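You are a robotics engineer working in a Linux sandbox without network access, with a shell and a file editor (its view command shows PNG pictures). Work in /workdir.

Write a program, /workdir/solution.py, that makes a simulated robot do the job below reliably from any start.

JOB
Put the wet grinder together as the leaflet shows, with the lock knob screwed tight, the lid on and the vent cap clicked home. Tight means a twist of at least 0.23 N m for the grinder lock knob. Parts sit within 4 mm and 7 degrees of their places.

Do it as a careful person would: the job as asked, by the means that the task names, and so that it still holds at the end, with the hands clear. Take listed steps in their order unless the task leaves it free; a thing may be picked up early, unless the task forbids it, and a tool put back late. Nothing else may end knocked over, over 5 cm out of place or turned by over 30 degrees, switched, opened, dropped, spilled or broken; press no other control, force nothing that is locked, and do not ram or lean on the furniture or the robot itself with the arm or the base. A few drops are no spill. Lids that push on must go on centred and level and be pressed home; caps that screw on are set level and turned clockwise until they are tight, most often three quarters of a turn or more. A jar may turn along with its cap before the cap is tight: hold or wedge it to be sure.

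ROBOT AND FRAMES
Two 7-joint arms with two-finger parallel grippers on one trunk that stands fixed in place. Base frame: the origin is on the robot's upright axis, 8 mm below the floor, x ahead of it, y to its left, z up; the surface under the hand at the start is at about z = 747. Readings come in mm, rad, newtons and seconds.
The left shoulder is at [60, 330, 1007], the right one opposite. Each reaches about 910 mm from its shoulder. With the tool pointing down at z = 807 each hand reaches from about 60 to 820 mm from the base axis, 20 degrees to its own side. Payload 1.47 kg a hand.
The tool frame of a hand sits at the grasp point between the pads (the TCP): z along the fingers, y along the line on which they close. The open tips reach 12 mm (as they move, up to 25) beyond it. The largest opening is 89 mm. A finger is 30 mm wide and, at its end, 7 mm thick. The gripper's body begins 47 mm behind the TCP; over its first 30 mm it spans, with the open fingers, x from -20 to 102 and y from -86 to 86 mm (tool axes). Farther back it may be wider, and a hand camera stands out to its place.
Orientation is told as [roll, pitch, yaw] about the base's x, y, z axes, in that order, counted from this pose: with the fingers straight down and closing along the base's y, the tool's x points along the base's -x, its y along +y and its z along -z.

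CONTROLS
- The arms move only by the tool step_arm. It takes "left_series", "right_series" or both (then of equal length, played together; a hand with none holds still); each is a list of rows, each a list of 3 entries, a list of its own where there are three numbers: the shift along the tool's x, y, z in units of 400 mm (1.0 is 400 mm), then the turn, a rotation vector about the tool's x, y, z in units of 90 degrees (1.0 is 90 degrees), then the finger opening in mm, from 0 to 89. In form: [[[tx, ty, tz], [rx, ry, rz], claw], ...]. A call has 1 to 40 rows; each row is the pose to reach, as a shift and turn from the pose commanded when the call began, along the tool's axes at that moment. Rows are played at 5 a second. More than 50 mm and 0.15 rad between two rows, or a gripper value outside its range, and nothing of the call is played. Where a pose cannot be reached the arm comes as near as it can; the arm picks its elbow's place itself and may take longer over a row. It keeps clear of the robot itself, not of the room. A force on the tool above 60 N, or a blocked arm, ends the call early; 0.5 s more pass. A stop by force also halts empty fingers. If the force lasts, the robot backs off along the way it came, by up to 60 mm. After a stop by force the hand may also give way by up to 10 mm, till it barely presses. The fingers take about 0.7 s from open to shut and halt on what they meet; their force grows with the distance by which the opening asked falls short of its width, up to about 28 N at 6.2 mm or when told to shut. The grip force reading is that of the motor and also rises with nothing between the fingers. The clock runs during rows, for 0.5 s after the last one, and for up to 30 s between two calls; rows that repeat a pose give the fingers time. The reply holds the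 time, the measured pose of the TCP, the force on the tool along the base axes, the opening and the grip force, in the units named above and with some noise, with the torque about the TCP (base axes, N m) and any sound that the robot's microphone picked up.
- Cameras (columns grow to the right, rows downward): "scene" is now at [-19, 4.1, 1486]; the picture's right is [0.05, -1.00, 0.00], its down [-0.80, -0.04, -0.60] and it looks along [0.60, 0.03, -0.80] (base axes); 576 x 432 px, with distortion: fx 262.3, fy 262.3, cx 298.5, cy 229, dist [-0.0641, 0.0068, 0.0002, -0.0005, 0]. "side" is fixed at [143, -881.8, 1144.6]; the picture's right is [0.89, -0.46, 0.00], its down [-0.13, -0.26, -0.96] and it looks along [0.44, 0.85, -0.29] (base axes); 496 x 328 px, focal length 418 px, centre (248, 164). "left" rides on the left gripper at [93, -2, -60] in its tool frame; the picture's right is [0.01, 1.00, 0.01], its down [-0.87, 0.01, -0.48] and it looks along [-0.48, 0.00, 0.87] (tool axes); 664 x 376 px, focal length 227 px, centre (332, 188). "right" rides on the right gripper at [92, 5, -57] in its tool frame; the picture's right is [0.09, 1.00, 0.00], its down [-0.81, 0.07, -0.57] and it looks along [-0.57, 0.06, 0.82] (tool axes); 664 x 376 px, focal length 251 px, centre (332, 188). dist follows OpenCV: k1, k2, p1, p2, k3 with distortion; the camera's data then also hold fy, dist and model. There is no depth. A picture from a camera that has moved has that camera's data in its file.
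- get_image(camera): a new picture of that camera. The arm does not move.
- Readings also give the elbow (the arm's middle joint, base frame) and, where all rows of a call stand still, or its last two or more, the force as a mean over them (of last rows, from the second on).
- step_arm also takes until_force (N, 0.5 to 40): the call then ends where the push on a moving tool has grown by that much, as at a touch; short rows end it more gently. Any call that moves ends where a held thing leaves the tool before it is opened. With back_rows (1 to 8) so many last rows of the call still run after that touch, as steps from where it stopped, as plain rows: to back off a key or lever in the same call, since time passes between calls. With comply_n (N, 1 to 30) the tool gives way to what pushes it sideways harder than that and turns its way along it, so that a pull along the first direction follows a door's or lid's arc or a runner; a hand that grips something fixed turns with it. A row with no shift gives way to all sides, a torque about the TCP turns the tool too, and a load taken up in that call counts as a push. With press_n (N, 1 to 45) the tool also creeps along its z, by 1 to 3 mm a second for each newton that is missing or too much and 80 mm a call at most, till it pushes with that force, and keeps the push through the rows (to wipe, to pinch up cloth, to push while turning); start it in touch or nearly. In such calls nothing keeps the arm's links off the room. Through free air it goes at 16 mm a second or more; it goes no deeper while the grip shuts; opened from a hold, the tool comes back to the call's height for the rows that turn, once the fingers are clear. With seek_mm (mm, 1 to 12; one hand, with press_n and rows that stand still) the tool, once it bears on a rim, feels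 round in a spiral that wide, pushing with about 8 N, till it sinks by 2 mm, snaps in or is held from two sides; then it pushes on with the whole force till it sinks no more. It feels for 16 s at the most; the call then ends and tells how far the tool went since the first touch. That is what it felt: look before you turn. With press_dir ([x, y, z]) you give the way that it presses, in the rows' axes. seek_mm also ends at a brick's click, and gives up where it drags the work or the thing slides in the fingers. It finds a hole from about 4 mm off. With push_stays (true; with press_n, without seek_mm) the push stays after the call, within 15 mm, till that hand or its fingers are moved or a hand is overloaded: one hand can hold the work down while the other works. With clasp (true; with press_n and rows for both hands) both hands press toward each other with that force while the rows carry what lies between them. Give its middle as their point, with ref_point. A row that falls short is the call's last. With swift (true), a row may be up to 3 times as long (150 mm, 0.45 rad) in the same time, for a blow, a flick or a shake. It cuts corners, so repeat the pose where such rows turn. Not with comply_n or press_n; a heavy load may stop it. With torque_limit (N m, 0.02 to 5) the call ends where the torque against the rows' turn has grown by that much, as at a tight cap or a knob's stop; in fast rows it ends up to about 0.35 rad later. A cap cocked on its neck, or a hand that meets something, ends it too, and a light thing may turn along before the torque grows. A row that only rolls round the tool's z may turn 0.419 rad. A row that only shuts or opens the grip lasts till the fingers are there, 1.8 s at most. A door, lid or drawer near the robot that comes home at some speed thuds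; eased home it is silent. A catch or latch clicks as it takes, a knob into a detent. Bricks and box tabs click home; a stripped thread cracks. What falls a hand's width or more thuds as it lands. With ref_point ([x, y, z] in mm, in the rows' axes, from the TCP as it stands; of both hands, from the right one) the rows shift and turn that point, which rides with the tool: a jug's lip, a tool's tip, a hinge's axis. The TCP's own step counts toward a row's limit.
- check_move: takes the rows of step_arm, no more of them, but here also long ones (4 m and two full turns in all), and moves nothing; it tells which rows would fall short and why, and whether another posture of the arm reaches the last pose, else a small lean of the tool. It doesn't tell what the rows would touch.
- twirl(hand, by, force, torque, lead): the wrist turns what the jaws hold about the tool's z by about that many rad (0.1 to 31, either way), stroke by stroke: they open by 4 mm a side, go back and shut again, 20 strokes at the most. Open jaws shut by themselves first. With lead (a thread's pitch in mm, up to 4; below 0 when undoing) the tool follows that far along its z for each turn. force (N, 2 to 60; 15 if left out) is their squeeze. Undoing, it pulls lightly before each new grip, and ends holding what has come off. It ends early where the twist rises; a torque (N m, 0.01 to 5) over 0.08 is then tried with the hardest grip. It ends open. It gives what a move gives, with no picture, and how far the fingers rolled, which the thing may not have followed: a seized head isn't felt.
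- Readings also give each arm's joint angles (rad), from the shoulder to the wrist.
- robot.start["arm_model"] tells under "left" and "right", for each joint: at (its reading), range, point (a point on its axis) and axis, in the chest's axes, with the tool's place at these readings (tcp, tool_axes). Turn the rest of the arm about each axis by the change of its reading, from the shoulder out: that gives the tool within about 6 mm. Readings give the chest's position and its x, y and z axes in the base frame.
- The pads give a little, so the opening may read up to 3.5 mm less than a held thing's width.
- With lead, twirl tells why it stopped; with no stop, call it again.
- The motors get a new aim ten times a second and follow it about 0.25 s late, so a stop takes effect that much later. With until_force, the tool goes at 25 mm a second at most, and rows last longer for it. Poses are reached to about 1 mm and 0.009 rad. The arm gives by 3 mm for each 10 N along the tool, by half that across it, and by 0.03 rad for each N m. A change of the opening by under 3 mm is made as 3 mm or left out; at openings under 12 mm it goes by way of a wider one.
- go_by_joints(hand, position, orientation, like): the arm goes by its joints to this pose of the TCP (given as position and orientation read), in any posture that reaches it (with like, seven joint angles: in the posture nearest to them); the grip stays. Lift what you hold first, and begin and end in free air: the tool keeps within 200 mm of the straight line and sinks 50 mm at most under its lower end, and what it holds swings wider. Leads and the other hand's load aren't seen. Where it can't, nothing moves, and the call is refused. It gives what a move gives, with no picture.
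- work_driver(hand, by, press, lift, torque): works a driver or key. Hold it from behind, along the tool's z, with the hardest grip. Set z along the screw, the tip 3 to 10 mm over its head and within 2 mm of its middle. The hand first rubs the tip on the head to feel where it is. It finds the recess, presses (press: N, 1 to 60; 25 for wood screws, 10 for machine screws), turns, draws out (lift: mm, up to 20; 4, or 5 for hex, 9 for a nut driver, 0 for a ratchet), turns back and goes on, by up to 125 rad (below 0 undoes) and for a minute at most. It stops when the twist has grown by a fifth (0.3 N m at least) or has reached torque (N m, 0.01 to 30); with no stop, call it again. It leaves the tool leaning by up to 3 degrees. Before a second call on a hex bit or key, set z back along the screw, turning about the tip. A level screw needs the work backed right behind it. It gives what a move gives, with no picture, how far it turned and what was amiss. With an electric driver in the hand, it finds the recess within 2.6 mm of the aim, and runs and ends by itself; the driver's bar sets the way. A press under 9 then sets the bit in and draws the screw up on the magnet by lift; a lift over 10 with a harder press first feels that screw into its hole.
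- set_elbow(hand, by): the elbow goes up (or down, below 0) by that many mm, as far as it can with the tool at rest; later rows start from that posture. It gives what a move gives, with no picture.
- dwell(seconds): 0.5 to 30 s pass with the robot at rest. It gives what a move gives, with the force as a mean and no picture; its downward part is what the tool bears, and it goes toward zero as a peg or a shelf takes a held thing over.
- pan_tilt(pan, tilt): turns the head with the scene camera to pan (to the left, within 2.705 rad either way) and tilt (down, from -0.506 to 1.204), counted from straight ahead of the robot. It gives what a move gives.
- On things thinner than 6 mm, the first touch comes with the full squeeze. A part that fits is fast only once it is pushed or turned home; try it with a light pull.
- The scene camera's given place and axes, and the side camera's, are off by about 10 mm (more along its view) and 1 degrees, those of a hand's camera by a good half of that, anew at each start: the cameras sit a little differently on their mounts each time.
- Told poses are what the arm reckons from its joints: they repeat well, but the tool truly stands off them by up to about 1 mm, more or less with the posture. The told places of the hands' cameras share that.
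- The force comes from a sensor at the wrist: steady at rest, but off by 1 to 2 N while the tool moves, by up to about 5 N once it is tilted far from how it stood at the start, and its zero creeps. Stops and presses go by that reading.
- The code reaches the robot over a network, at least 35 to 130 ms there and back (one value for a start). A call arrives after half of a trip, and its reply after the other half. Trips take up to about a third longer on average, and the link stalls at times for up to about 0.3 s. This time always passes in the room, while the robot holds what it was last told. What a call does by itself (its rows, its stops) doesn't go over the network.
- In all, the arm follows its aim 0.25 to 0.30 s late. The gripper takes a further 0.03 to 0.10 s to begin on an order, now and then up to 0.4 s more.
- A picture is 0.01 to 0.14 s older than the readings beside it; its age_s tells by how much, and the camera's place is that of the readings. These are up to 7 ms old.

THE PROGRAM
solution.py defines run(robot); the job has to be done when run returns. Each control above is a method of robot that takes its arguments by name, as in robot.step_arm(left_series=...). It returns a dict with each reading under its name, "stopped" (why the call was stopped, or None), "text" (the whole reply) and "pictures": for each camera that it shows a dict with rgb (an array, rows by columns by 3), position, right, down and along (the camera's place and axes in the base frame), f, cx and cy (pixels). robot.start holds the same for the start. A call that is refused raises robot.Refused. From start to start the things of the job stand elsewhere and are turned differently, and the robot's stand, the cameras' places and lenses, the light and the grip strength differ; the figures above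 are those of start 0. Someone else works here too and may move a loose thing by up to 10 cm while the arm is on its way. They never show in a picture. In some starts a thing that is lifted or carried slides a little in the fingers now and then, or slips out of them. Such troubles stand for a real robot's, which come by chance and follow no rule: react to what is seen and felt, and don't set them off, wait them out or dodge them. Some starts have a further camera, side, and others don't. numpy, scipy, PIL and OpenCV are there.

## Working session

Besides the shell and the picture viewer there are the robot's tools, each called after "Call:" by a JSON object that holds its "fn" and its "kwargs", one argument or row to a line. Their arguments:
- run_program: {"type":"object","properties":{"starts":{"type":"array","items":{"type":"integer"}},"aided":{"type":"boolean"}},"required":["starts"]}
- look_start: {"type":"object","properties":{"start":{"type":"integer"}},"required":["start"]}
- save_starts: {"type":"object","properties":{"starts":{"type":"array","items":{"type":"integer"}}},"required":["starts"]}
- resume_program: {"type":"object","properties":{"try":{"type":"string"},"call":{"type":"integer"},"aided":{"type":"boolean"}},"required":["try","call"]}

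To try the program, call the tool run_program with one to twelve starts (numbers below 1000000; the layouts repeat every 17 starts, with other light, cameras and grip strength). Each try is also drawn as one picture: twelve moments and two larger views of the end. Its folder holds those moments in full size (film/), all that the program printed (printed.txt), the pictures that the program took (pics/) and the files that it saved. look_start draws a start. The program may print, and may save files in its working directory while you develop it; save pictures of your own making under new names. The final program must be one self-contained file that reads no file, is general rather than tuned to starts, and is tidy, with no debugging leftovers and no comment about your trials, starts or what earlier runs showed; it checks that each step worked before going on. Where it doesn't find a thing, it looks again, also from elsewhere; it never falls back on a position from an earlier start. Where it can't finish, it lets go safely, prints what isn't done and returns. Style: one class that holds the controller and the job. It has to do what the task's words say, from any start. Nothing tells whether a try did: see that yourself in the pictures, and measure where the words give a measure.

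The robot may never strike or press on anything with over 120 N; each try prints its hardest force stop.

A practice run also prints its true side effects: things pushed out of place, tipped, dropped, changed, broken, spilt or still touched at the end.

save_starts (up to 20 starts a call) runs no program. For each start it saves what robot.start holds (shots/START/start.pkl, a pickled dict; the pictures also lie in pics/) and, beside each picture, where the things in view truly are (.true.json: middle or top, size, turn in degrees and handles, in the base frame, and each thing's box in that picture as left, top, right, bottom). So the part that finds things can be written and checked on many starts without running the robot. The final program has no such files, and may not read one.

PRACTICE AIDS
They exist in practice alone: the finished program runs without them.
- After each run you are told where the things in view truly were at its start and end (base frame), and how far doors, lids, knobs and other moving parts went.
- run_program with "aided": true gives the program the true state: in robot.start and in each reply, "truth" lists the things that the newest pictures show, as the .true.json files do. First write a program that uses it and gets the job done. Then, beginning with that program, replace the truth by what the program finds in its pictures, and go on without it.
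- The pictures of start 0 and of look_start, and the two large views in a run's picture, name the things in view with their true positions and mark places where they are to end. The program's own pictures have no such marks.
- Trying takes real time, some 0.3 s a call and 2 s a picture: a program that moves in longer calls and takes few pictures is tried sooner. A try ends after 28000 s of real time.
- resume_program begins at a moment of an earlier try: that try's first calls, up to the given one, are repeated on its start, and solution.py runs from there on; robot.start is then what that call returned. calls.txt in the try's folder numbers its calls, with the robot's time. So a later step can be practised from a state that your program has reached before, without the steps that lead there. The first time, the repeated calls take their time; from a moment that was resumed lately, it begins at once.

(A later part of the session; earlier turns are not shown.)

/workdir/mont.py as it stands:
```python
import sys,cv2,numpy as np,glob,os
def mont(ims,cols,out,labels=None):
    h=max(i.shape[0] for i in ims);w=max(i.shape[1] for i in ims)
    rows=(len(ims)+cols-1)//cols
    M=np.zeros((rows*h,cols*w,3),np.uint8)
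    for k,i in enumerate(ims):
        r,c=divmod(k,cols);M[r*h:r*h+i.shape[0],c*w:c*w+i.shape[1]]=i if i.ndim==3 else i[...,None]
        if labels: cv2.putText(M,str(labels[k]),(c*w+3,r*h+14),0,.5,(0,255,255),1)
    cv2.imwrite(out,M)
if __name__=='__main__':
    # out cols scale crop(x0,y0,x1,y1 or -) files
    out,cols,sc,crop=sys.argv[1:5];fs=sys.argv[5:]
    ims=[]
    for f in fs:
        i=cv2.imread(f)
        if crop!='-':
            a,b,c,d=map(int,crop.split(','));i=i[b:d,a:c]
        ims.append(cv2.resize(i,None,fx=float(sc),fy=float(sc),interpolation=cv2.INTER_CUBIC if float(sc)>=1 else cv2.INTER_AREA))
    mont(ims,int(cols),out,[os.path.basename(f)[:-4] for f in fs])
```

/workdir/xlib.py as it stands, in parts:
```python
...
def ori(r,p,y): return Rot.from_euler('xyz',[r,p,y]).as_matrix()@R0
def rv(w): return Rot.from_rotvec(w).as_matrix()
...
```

```bash
cd /workdir && sed -E 's/err \[[^]]*\] \[[^]]*\] None//; s/\] \[[^]]*\] ([0-9.]+) [0-9.]+ \{/] \1 {/' runs/004_start0/printed.txt | head -50 | cut -c1-190 | sed -n '1,22p;36,48p'; cat > sv.py <<'E'
import sys,pickle,cv2,numpy as np
from mont import mont
# run tags cols scale crop out
run,tags,cols,sc,crop,out=sys.argv[1:7]
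S=pickle.load(open(f'runs/{run}/shots.pkl','rb'))
ims=[];lab=[]
for k,c in enumerate(S):
    if c['tag'] in tags.split(',') or str(k) in tags.split(',') or tags=='all':
        i=c['rgb'][...,::-1]
        if crop!='-':
            a,b,cc,d=map(int,crop.split(','));i=i[b:d,a:cc]
        ims.append(cv2.resize(i,None,fx=float(sc),fy=float(sc),interpolation=cv2.INTER_CUBIC if float(sc)>=1 else cv2.INTER_AREA));lab.append(f"{k} {c['tag']}")
mont(ims,int(cols),out,lab)
E
python3 -c "
import pickle
S=pickle.load(open('runs/004_start0/shots.pkl','rb'))
print(S[0]['truth'][0] if isinstance(S[0]['truth'],list) else S[0]['truth'].keys())
prev={}
for k,c in enumerate(S):
    for t in c['truth']:
        if 'wiper' in t['name'] or 'roller' in t['name']: continue
        if t['name'] in prev and prev[t['name']]!=t['centre']: print(k,c['tag'],t['name'],t['centre'],end='; ')
        prev[t['name']]=t['centre']
"
python3 sv.py 004_start0 0,1,2,4,14,15,16,17 4 3 252,108,412,268 v/a.png; python3 sv.py 004_start0 18,21,22,23,24,26 3 1 - v/b.png
```

```text
home left [ 350.  450. 1080.]  [-0.47 -0.84 -0.03  2.5   0.15  1.18 -0.52] F [0.5, 0.2, 0.1] 88.9 {}
home right [ 350. -300. 1080.]  [ 0.16 -0.96 -0.01  2.56 -0.07  1.2   0.17] F [0.1, 0.1, 0.0] 88.9 {}
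move right [485.9 225.6 861.9]  [ 0.56  0.85  0.72  1.42 -1.29  1.09  1.72] F [0.4, -0.2, -0.1] 88.9 {}
move right [488.2 190.8 861.9]  [ 0.11  0.76  0.88  1.79 -1.38  0.48  1.04] F [0.1, -0.2, -0.3] 88.9 {}
move right [514.4 192.6 875.5]  [ 0.23  1.08  1.1   1.18 -0.86  1.22 -0.37] F [0.0, 0.0, -0.2] 88.9 {}
move right [523.8 195.6 877.7]  [ 0.49  1.2   1.08  0.74 -0.97  1.54 -1.23] F [0.0, 0.0, -0.1] 88.9 {}
move right [478.3 180.8 844.2]  [-0.05  0.87  1.03  1.94 -2.38  0.56  1.84] F [0.0, -0.3, 0.0] 88.9 {}
move right [526.3 234.3 875.5]  [ 0.8   1.31  1.    0.38 -1.18  1.61  1.78] F [0.0, 0.0, 0.2] 88.9 {'right hand out of reach, approached as far as the arm can': 'row 13 (row 13: the arm is s
move right [516.1 225.6 876.9]  [ 0.57  1.23  1.11  0.69 -1.08  1.53  1.18] F [0.1, 0.0, -0.1] 88.9 {}
move right [458.9  75.7 878.8]  [-0.18  0.68  1.29  2.06 -1.49  1.1   1.87] F [0.2, 0.0, 0.1] 88.9 {}
move right [466.8  30.5 878.8]  [-0.75  0.93  1.43  2.27 -1.47  0.52  0.56] F [0.1, 0.1, -0.3] 88.9 {}
move right [493.4  43.5 890.6]  [-0.36  1.1   1.48  1.69 -0.97  1.32 -0.85] F [-0.2, 0.0, -0.3] 88.9 {}
move right [438.7  41.6 859.9]  [-0.65  1.    1.48  2.49 -2.39  1.01  1.83] F [0.2, 0.0, 0.0] 88.9 {}
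move right [503.7  88.5 887.6]  [ 0.15  1.18  1.44  1.3  -1.38  1.82  2.43] F [0.2, 0.2, -0.1] 88.9 {}
move right [518.   60.2 891.2]  [-0.07  1.23  1.54  1.37 -1.24  1.71  3.04] F [0.0, 0.0, 0.0] 88.9 {}
move right [499.1  75.7 891.2]  [-0.17  1.31  1.67  1.58 -1.4   1.65  1.43] F [0.1, 0.1, 0.1] 88.9 {}
move right [ 450. -100. 1050.]  [-0.86  1.21  2.2   2.24 -1.42  1.76  1.47] F [0.0, -0.2, -0.1] 88.9 {}
move right [ 617.    18.1 1000.9]  [-0.36  1.17  1.72  1.68 -1.75  1.54  1.35] F [0.2, -0.1, 0.1] 88.9 {}
move right [ 620.3  -16.2 1000.9]  [-0.64  1.42  1.86  1.81 -1.6   1.25  0.44] F [0.2, 0.0, -0.2] 88.9 {}
move right [635.3 -36.6 993.1]  [-0.69  1.66  1.92  1.72 -1.38  1.18 -0.32] F [0.2, 0.0, -0.5] 88.9 {}
move right [611.2  -3.3 989. ]  [-0.68  1.44  1.79  2.06 -2.09  1.22  1.05] F [0.2, -0.1, 0.2] 88.9 {}
move right [ 400. -150. 1100.]  [-0.99  1.24  2.44  2.29 -1.25  1.88  1.43] F [0.3, 0.0, -0.1] 88.9 {}
move right [ 430. -130. 1100.]  [-2.06  0.57  2.79  2.3  -0.62  1.05  0.98] F [0.1, 0.2, -0.2] 88.9 {}
move right [420. -60. 880.]  [-1.88  0.12  2.59  2.54 -0.97  0.47  1.53] F [0.0, 0.3, 0.0] 88.9 {}
move right [420. -60. 880.]  [-1.88  0.12  2.59  2.54 -0.97  0.47  1.53] F [0.0, 0.2, -0.1] 88.9 {}
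move right [420. -60. 880.]  [-1.88  0.12  2.59  2.54 -0.97  0.47  1.53] F [0.1, 0.2, 0.1] 60.1 {}
move right [420. -60. 880.]  [-1.88  0.12  2.59  2.54 -0.97  0.47  1.53] F [0.2, 0.2, 0.1] 29.9 {}
move right [420. -60. 880.]  [-1.88  0.12  2.59  2.54 -0.97  0.47  1.53] F [0.2, 0.2, 0.2] 0.0 {}
move right [420. -60. 880.]  [-1.88  0.12  2.59  2.54 -0.97  0.47  1.53] F [0.1, 0.0, 0.1] 88.9 {}
move right [ 619.9 -293.7  878.8]  [-2.83 -0.2   2.89  2.38 -0.09 -0.04  0.17] F [-0.2, 0.2, 0.2] 88.9 {}
move right [ 656.6 -294.9  889.8]  [-2.83 -0.46  2.83  1.7   0.22  0.93 -0.62] F [0.0, -0.1, 0.1] 88.9 {}
move right [ 666.5 -283.4  887.3]  [-2.18 -0.7   2.17  1.72  0.31  0.87  1.01] F [0.0, 0.2, 0.2] 88.9 {}
move right [ 600.5 -269.9  853.2]  [-1.71 -0.92  1.99  2.53  0.17 -0.5   0.95] F [-0.1, 0.1, 0.3] 88.9 {}
move right [ 350. -400. 1080.]  [-0.16 -0.93 -0.1   2.54  0.    1.18 -0.23] F [-0.1, 0.3, 0.1] 88.9 {}
move left [644.1 337.7 931.6]  [-0.88  0.23  0.86  2.17 -0.45  0.32  0.32] F [0.3, -0.6, 0.6] 88.9 {}
{'name': 'blue shaft seal', 'centre': [533.0, 343.0, 764.0], 'size': [34.0, 34.0, 11.0], 'yaw': 130.0, 'tilt': 0, 'foot_top_z': [759.0, 770.0]}
31 lid blue shaft seal [534.0, 334.0, 764.0]; 31 lid black drive coupling [378.0, 138.0, 763.0]; 31 lid steel grinder drum [699.0, 338.0, 805.0]; 31 lid red thrust bush [443.0, 270.0, 764.0]; 31 lid white stone holder [535.0, 203.0, 786.0]; 31 lid yellow keeper disc [446.0, -355.0, 764.0]; 31 lid pressure spring [494.0, -347.0, 769.0]; 31 lid clear grinder lid [685.0, -314.0, 780.0]; 31 lid grinder lock knob [374.0, -167.0, 760.0]; 31 lid white vent cap [458.0, -284.0, 766.0]; 31 lid wet grinder base [675.0, -47.0, 868.0]; 35 drum green work board [594.0, -37.0, 760.0]; 
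```

View /workdir/v/a.png

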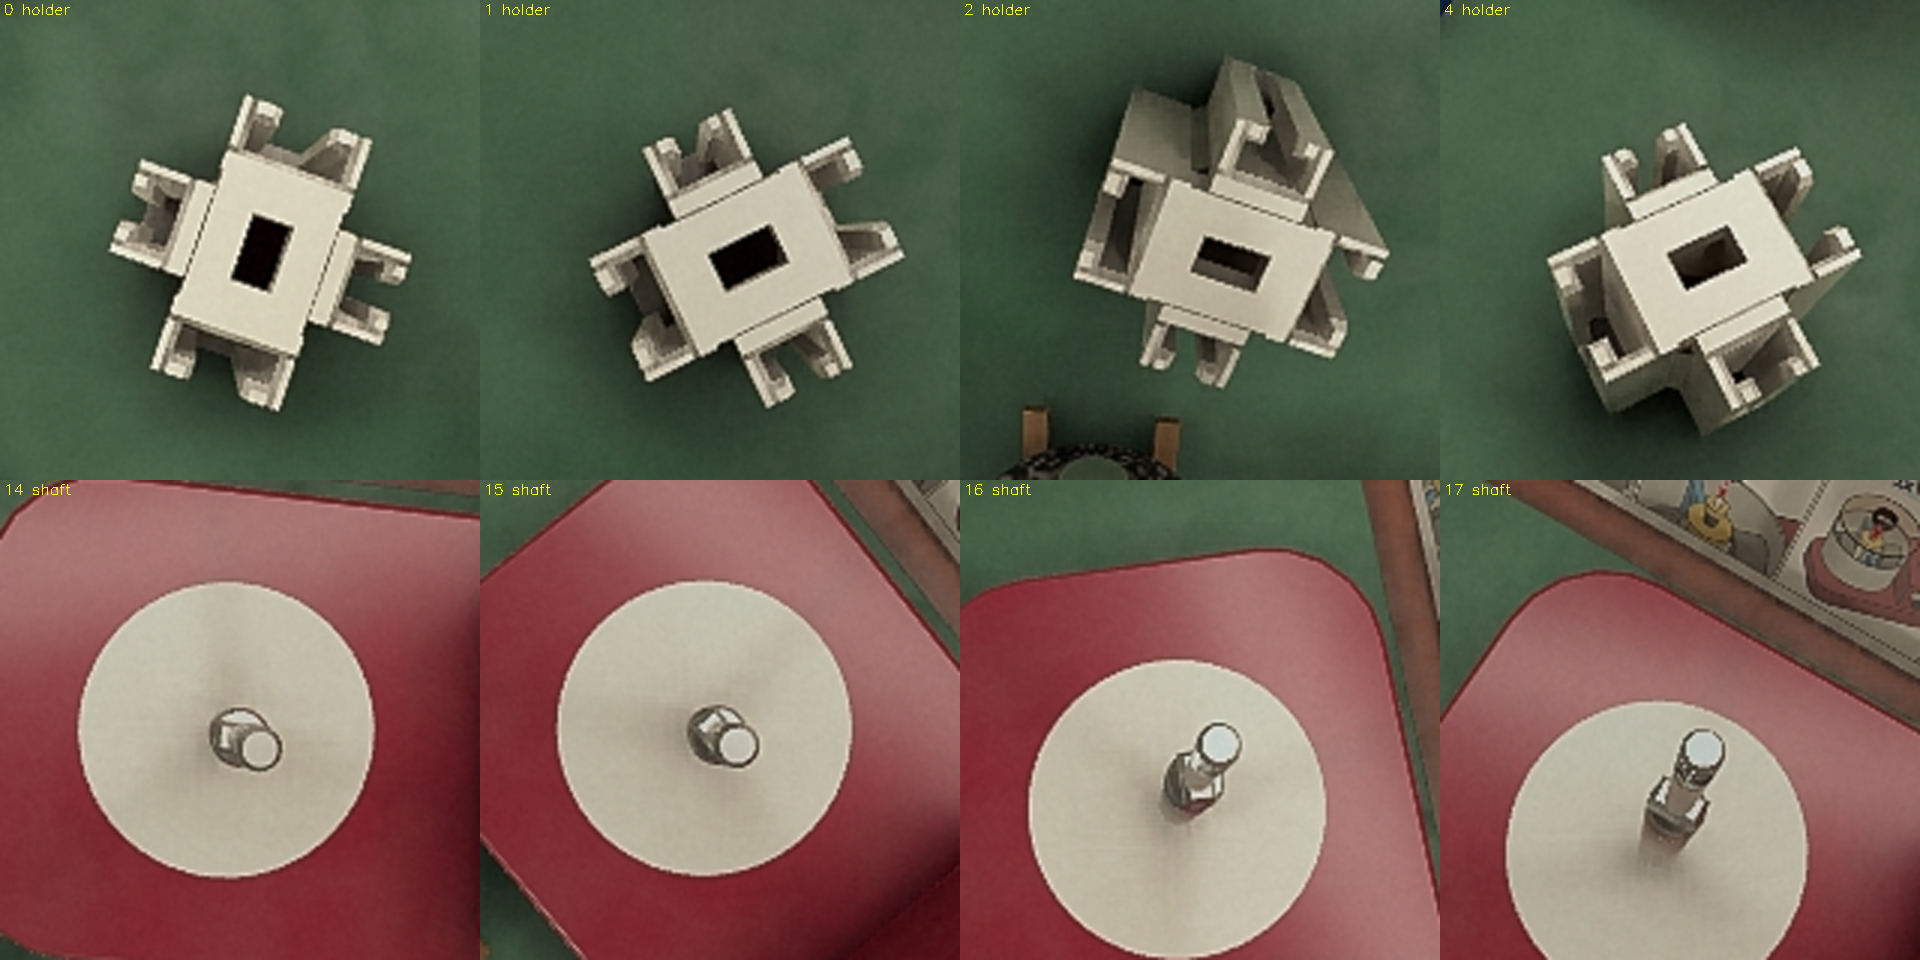

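View /workdir/v/b.png

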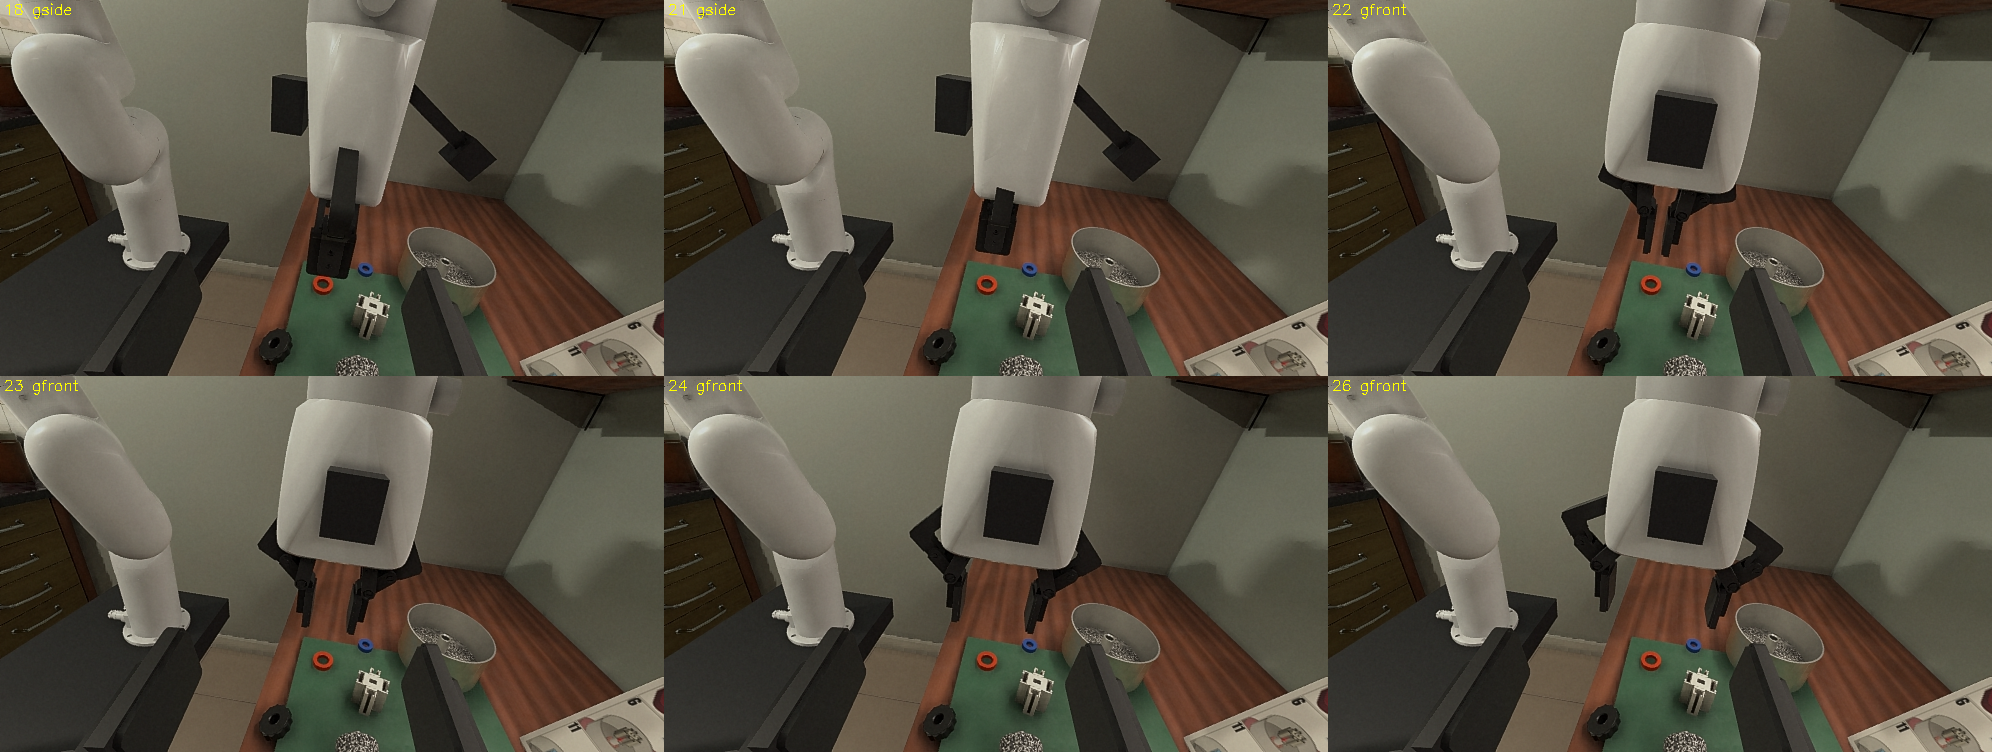

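```bash
cd /workdir && cat > ba.py <<'E'
import pickle,sys,time,cv2
from xlib import *
from scipy.optimize import least_squares
def tool(c):
    h=c['cam'];return np.array(c['state'][h+'_position']),ori(*c['state'][h+'_orientation'])
def told(c):
    return np.array(c['position'],float),Rot.from_matrix(np.array([c['right'],c['down'],c['along']]).T).as_matrix()
def corr(c,x):
    o,C=told(c);return o+C@x[:3],C@rv(x[3:6])
def calib(S,withf=False):
    sift=cv2.SIFT_create(1500,enable_precise_upscale=True);F=[]
    for c in S:
        g=cv2.cvtColor(c['rgb'],cv2.COLOR_RGB2GRAY)
        k,d=sift.detectAndCompute(g,None);F.append((np.array([p.pt for p in k]),d))
    M=[]
    for i in range(len(S)):
        for j in range(i):
            m=cv2.BFMatcher().knnMatch(F[i][1],F[j][1],k=2)
            m=[a for a,b in m if a.distance<.7*b.distance]
            if len(m)>8: M.append((i,j,F[i][0][[a.queryIdx for a in m]],F[j][0][[a.trainIdx for a in m]]))
    def res(x):
        out=[];P=[corr(c,x) for c in S]
        f=S[0]['f']+(x[6] if withf else 0);cc=np.array([332,188.])+(x[7:9] if withf else -.5)
        for i,j,a,b in M:
            da=np.c_[(a-cc)/f,np.ones(len(a))]@P[i][1].T;db=np.c_[(b-cc)/f,np.ones(len(a))]@P[j][1].T
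            t=P[j][0]-P[i][0];la=np.cross(t,db);lb=np.cross(t,da)
            e=(da*la).sum(1)/np.sqrt(((la@P[i][1])[:,:2]**2).sum(1)+((lb@P[j][1])[:,:2]**2).sum(1))*f
            out.append(e)
        return np.concatenate(out)
    x=np.zeros(9 if withf else 6)
    for sc in (4,1,.3):
        r=least_squares(res,x,loss='cauchy',f_scale=sc,x_scale=[1,1,1,.005,.005,.005,1,1,1][:len(x)]);x=r.x
    e=res(x);print(len(e),'med',np.median(abs(e)).round(3),x[:3],np.degrees(x[3:6]),x[6:])
    return x
if __name__=='__main__':
    S=pickle.load(open('runs/004_start0/shots.pkl','rb'))
    for sub in (S[0:7],S[7:14],S[0:18],S[40:47],S[35:40]):
        t=time.time();calib(sub);calib(sub,True);print(time.time()-t)
    for c in S[:8]:
        p,R=tool(c);o,C=told(c);print(R.T@(o-p),Rot.from_matrix(R.T@C).as_rotvec(),c['age_s'])
E
python3 ba.py
```

```text
791 med 0.223 [-2.747 -4.585  7.668] [-0.172 -0.343 -0.479] []
791 med 0.211 [-2.769 -5.044  3.235] [-0.321 -0.323 -0.459] [ 1.882 -0.275 -0.368]
1.2562785148620605
1901 med 0.191 [ -4.581  -5.219 -32.869] [-0.052 -0.064 -0.659] []
1901 med 0.157 [ -3.716  -4.996 -24.612] [-0.061  0.543 -0.666] [-8.472  3.229 -0.187]
1.4619827270507812
5516 med 0.241 [-3.14  -4.539  4.4  ] [-0.117 -0.261 -0.204] []
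5516 med 0.238 [-3.144 -4.442  3.801] [-0.183 -0.325 -0.208] [ 0.813 -0.796 -0.049]
4.2519447803497314
3453 med 0.131 [-0.499  1.485 -4.874] [ 0.046 -0.257  0.03 ] []
3453 med 0.133 [-0.38   1.36  -5.233] [ 0.062 -0.231  0.015] [ 0.449 -0.229 -0.734]
1.4360575675964355
2064 med 0.118 [ -1.179   1.715 -23.231] [ 0.11  -0.071 -0.152] []
2064 med 0.116 [ -1.201   1.781 -24.265] [ 0.094 -0.075 -0.168] [ 0.936 -0.544 -0.379]
1.1125013828277588
[ 92.915   5.641 -57.871] [-0.498 -0.45   1.429] 0.027
[ 92.866   5.619 -58.243] [-0.497 -0.449  1.43 ] 0.024
[ 92.636   5.672 -58.056] [-0.495 -0.447  1.428] 0.048
[ 92.668   5.623 -57.778] [-0.496 -0.447  1.429] 0.038
[ 92.514   6.115 -57.94 ] [-0.496 -0.449  1.43 ] 0.024
[ 92.51    5.834 -58.071] [-0.499 -0.448  1.428] 0.031
[ 92.761   5.707 -58.158] [-0.499 -0.448  1.428] 0.043
[ 93.099   5.541 -57.793] [-0.5   -0.45   1.427] 0.028
```

```bash
cd /workdir && python3 -c "
import pickle,cv2,numpy as np
from mont import mont
S=pickle.load(open('runs/004_start0/shots.pkl','rb'))
ims=[]
for k in (27,28,29,30):
    i=S[k]['rgb'][190:376,60:520,::-1]
    i=(255*np.clip(i/150.,0,1)**.6).astype(np.uint8)
    ims.append(cv2.resize(i,None,fx=2.1,fy=2.1,interpolation=cv2.INTER_CUBIC))
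mont(ims,2,'v/a.png')
"
```

```text
(no output)
```

View /workdir/v/a.png

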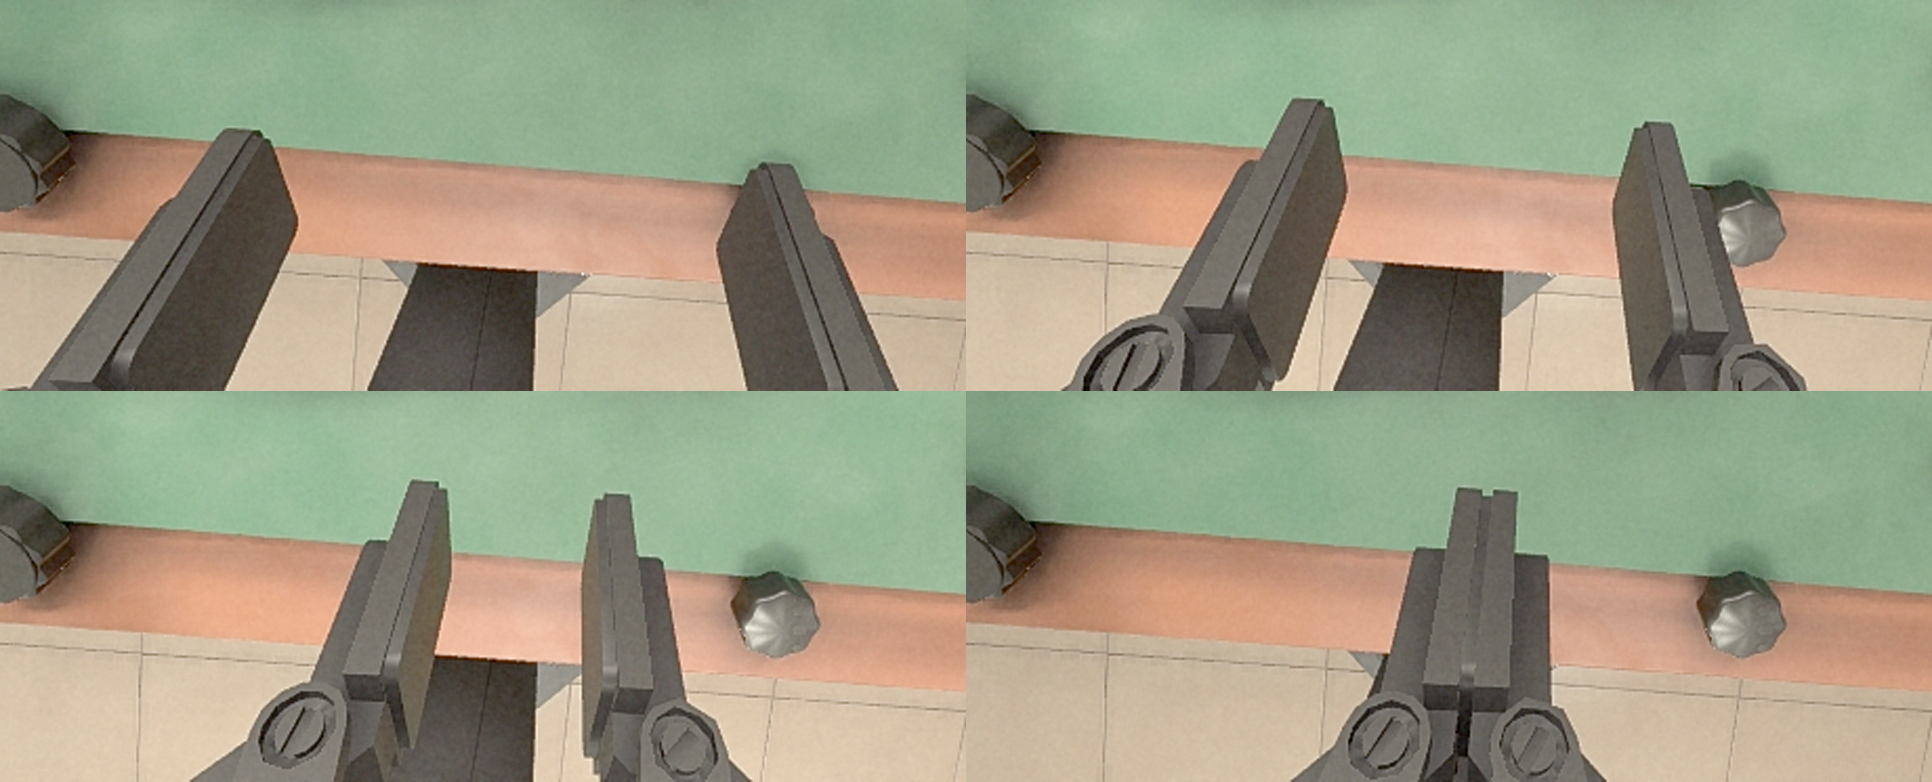

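```bash
cd /workdir && cat > rect.py <<'E'
from ba import *
from mont import mont
import json
XR=np.r_[-3.14,-4.54,4.4,np.radians([-0.117,-0.261,-0.204])]
XL=np.r_[-0.5,1.485,-4.87,np.radians([0.046,-0.257,0.03])]
def load(f):
    c=json.load(open(f+'.json'));c['rgb']=cv2.imread(f+'.png')[...,::-1].copy();c['cam']=f.split('_')[-1];return c
def cam(c): return corr(c,XR if c['cam']=='right' else XL)
def proj(c,P):
    o,C=cam(c);q=(np.asarray(P,float)-o)@C
    return q[...,:2]/q[...,2:]*c['f']+[c['cx']-.5,c['cy']-.5]
def rect(c,o,ex,ey,u,v,s=8,g=5,gain=1):
    U,V=np.meshgrid(np.arange(u[0],u[1],1/s),np.arange(v[1],v[0],-1/s))
    P=np.array(o)+U[...,None]*np.array(ex)+V[...,None]*np.array(ey)
    m=proj(c,P).astype(np.float32)
    i=cv2.remap(c['rgb'][...,::-1],m[...,0],m[...,1],cv2.INTER_CUBIC)
    i=np.clip(i*float(gain),0,255).astype(np.uint8)
    j=i.copy()
    for a in range(int(np.ceil(u[0]/g))*g,int(u[1]),g):
        x=int((a-u[0])*s);cv2.line(j,(x,0),(x,9999),(255,255,0),1)
    for a in range(int(np.ceil(v[0]/g))*g,int(v[1]),g):
        y=int((v[1]-a)*s);cv2.line(j,(0,y),(9999,y),(255,255,0),1)
    i=cv2.addWeighted(i,.75,j,.25,0)
    for a in range(int(np.ceil(u[0]/g/2))*g*2,int(u[1]),2*g): cv2.putText(i,str(a),(int((a-u[0])*s)-8,i.shape[0]-4),0,.4,(0,255,255),1)
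    for a in range(int(np.ceil(v[0]/g/2))*g*2,int(v[1]),2*g): cv2.putText(i,str(a),(1,int((v[1]-a)*s)+4),0,.4,(0,255,255),1)
    return i
def ax(d): d=np.radians(d);return np.array([np.cos(d),np.sin(d),0])
Z=np.array([0,0,1.])
def tri(obs):
    A=np.zeros((3,3));b=np.zeros(3)
    for c,u,v in obs:
        o,C=cam(c);d=C@[(u-331.5)/c['f'],(v-187.5)/c['f'],1];d/=np.linalg.norm(d)
        M=np.eye(3)-np.outer(d,d);A+=M;b+=M@o
    return np.linalg.solve(A,b)
def circ(cs,x0,rng=(6,3,2,1.5),arc=(0,360),fixz=False):
    x=np.array(x0,float);a=np.radians(np.linspace(*arc,90,endpoint=False));E=np.c_[np.cos(a),np.sin(a),0*a]
    for r in rng:
        T=[]
        for c in cs:
            p=proj(c,x[:3]+x[3]*E);t=proj(c,x[:3]+x[3]*E+np.cross(Z,E)*.1)-p;n=t[:,::-1]*[1,-1];n/=np.linalg.norm(n,axis=1)[:,None]
            s=np.arange(-r-.5,r+.51,.1);m=(p[:,None]+s[None,:,None]*n[:,None]).astype(np.float32)
            I=cv2.remap(cv2.GaussianBlur(c['rgb'].astype(np.float32),(0,0),.6),m[...,0],m[...,1],cv2.INTER_CUBIC)
            G=np.linalg.norm(I[:,10:]-I[:,:-10],axis=2);k=G.argmax(1);T.append((p+n*s[5:-5][k,None],n))
        f=lambda x:np.concatenate([((proj(c,x[:3]+x[3]*E)-q)*n).sum(1) for c,(q,n) in zip(cs,T)]+[[(x[2]-x0[2])*(100 if fixz else 0)]])
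        x=least_squares(f,x,loss='cauchy' if not fixz else 'huber',f_scale=.4).x
    return x.round(2),np.median(abs(f(x))).round(2)
E
python3 -c "
from rect import *
S=pickle.load(open('runs/004_start0/shots.pkl','rb'))
tip=tri([(S[14],252+260/3,108+268/3),(S[15],252+257/3,108+265/3),(S[16],252+258/3,108+265/3),(S[17],252+263/3,108+269/3)]);print(tip)
print('tip',circ(S[14:18],[*tip,3.2],(2,1.5,1)))
print('disc',circ(S[14:18],[*tip[:2],812,50],(10,5,2,2)))
print('lid ring',circ(S[31:35],[685,-314,802,23.5],(3,2,1.5)),circ(S[31:35],[685,-314,802,20],(2,1.5)),circ(S[31:35],[685,-314,768,91],(4,2,2)))
print('drum',circ(S[35:40],[699,338,851,88.5],(2,1.5,1.5)),circ(S[35:40],[699,338,851,85],(2,1.5,1.5)))
P='runs/003_start0/pics/'
a=rect(S[0],[529,211,813],ax(165),ax(255),(-32,32),(-32,32),12)
b=rect(load(P+'046_right'),[*tip[:2],0],ax(-90),Z,(-20,20),(890,986),8)
c=rect(load(P+'044_right'),[*tip[:2],0],ax(-90),Z,(-20,20),(800,928),6)
d=rect(S[3],[529,211,0]+27.5*ax(165+180),ax(75),Z,(-32,32),(745,830),9,gain=1.3)
cv2.imwrite('v/a.png',np.hstack([i[:760] for i in (a,b,c,d)]))
a=rect(load(P+'017_right'),[501,16,790],ax(-1),ax(89),(-38,38),(-36,36),8)
b=rect(load(P+'008_right'),[508,-55,0]+5.5*ax(92),ax(2),Z,(-38,38),(752,824),8,gain=1.5)
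c=rect(load(P+'006_right'),[505,-122,822],ax(-91),ax(-1),(-14,14),(-36,36),8)
d=rect(load(P+'010_right'),[501,16+27,790],ax(-1),Z,(-34,34),(-36,36),8)
cv2.imwrite('v/b.png',np.hstack([i[:576] for i in (a,b,c,d)]))
"
```

```text
[660.247   5.671 975.297]
tip (array([660.21,   5.88, 975.63,   2.87]), np.float64(0.31))
disc (array([659.93,   5.84, 809.74,  56.42]), np.float64(0.1))
lid ring (array([ 684.05, -314.41,  803.04,   23.75]), np.float64(0.5)) (array([ 685.53, -313.93,  800.81,   20.57]), np.float64(0.34)) (array([ 685.06, -313.96,  769.2 ,   90.62]), np.float64(0.51))
drum (array([698.92, 338.82, 851.25,  89.17]), np.float64(0.2)) (array([698.85, 338.91, 851.17,  85.83]), np.float64(0.2))
```

View /workdir/v/a.png

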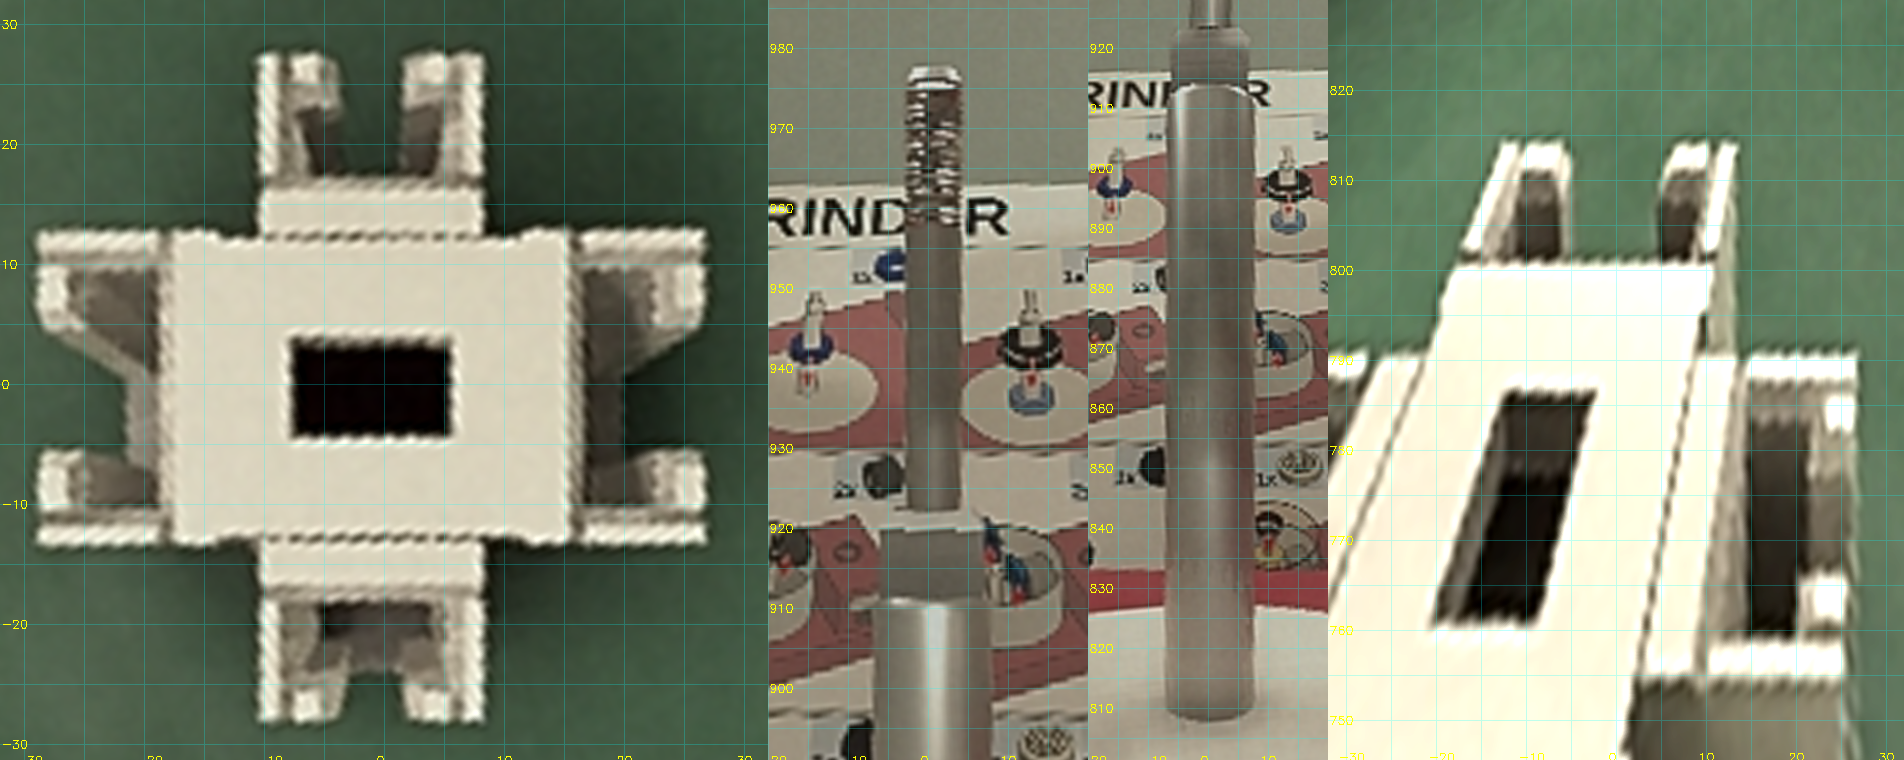

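View /workdir/v/b.png

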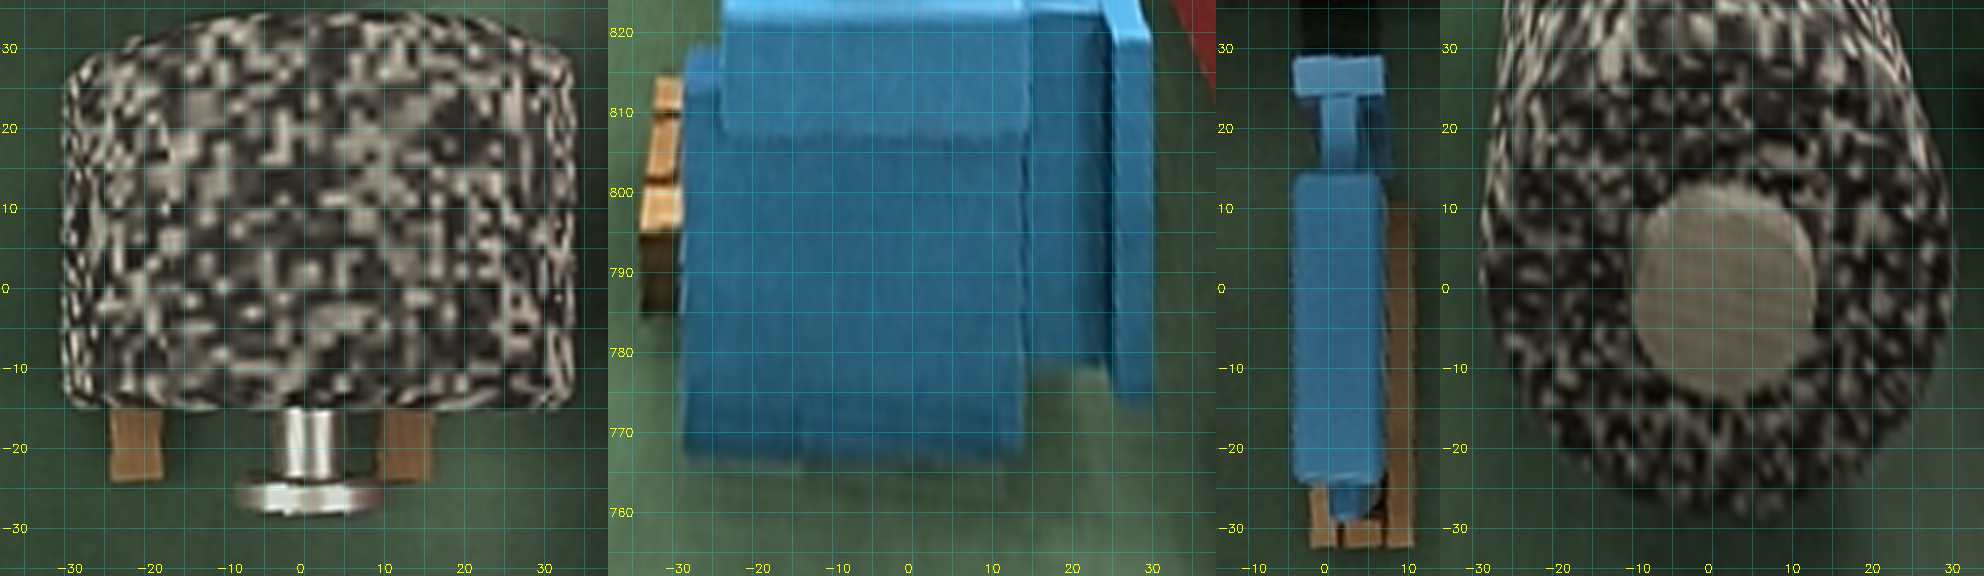

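```bash
cd /workdir && python3 -c "
from rect import *
S=pickle.load(open('runs/004_start0/shots.pkl','rb'))
ims=[]
for k in (22,23,24,25,26):
    st=S[k]['state'];p=np.array(st['left_position']);R=ori(*st['left_orientation'])
    ims.append(rect(S[k],p-R[:,0]*8,-R[:,1],-R[:,2],(-5,95),(-30,130),4,10,gain=1.5))
    print(st['left_opening'])
a=np.hstack(ims)
k=21;st=S[k]['state'];p=np.array(st['left_position']);R=ori(*st['left_orientation'])
b=rect(S[k],p,R[:,0],-R[:,2],(-80,140),(-30,170),3.2,10,gain=1.5)
i=cv2.imread('runs/003_start0/pics/070_right.png')[215:300,185:510];i=cv2.resize(i,None,fx=3.9,fy=7.5,interpolation=cv2.INTER_CUBIC)
M=np.zeros((640,a.shape[1],3),np.uint8);M[:,:b.shape[1]]=b[:640];M[:i.shape[0],720:720+i.shape[1]]=i
cv2.imwrite('v/a.png',np.vstack([a,M]))
"
```

```text
9.9
34.1
60.1
74.8
88.9
```

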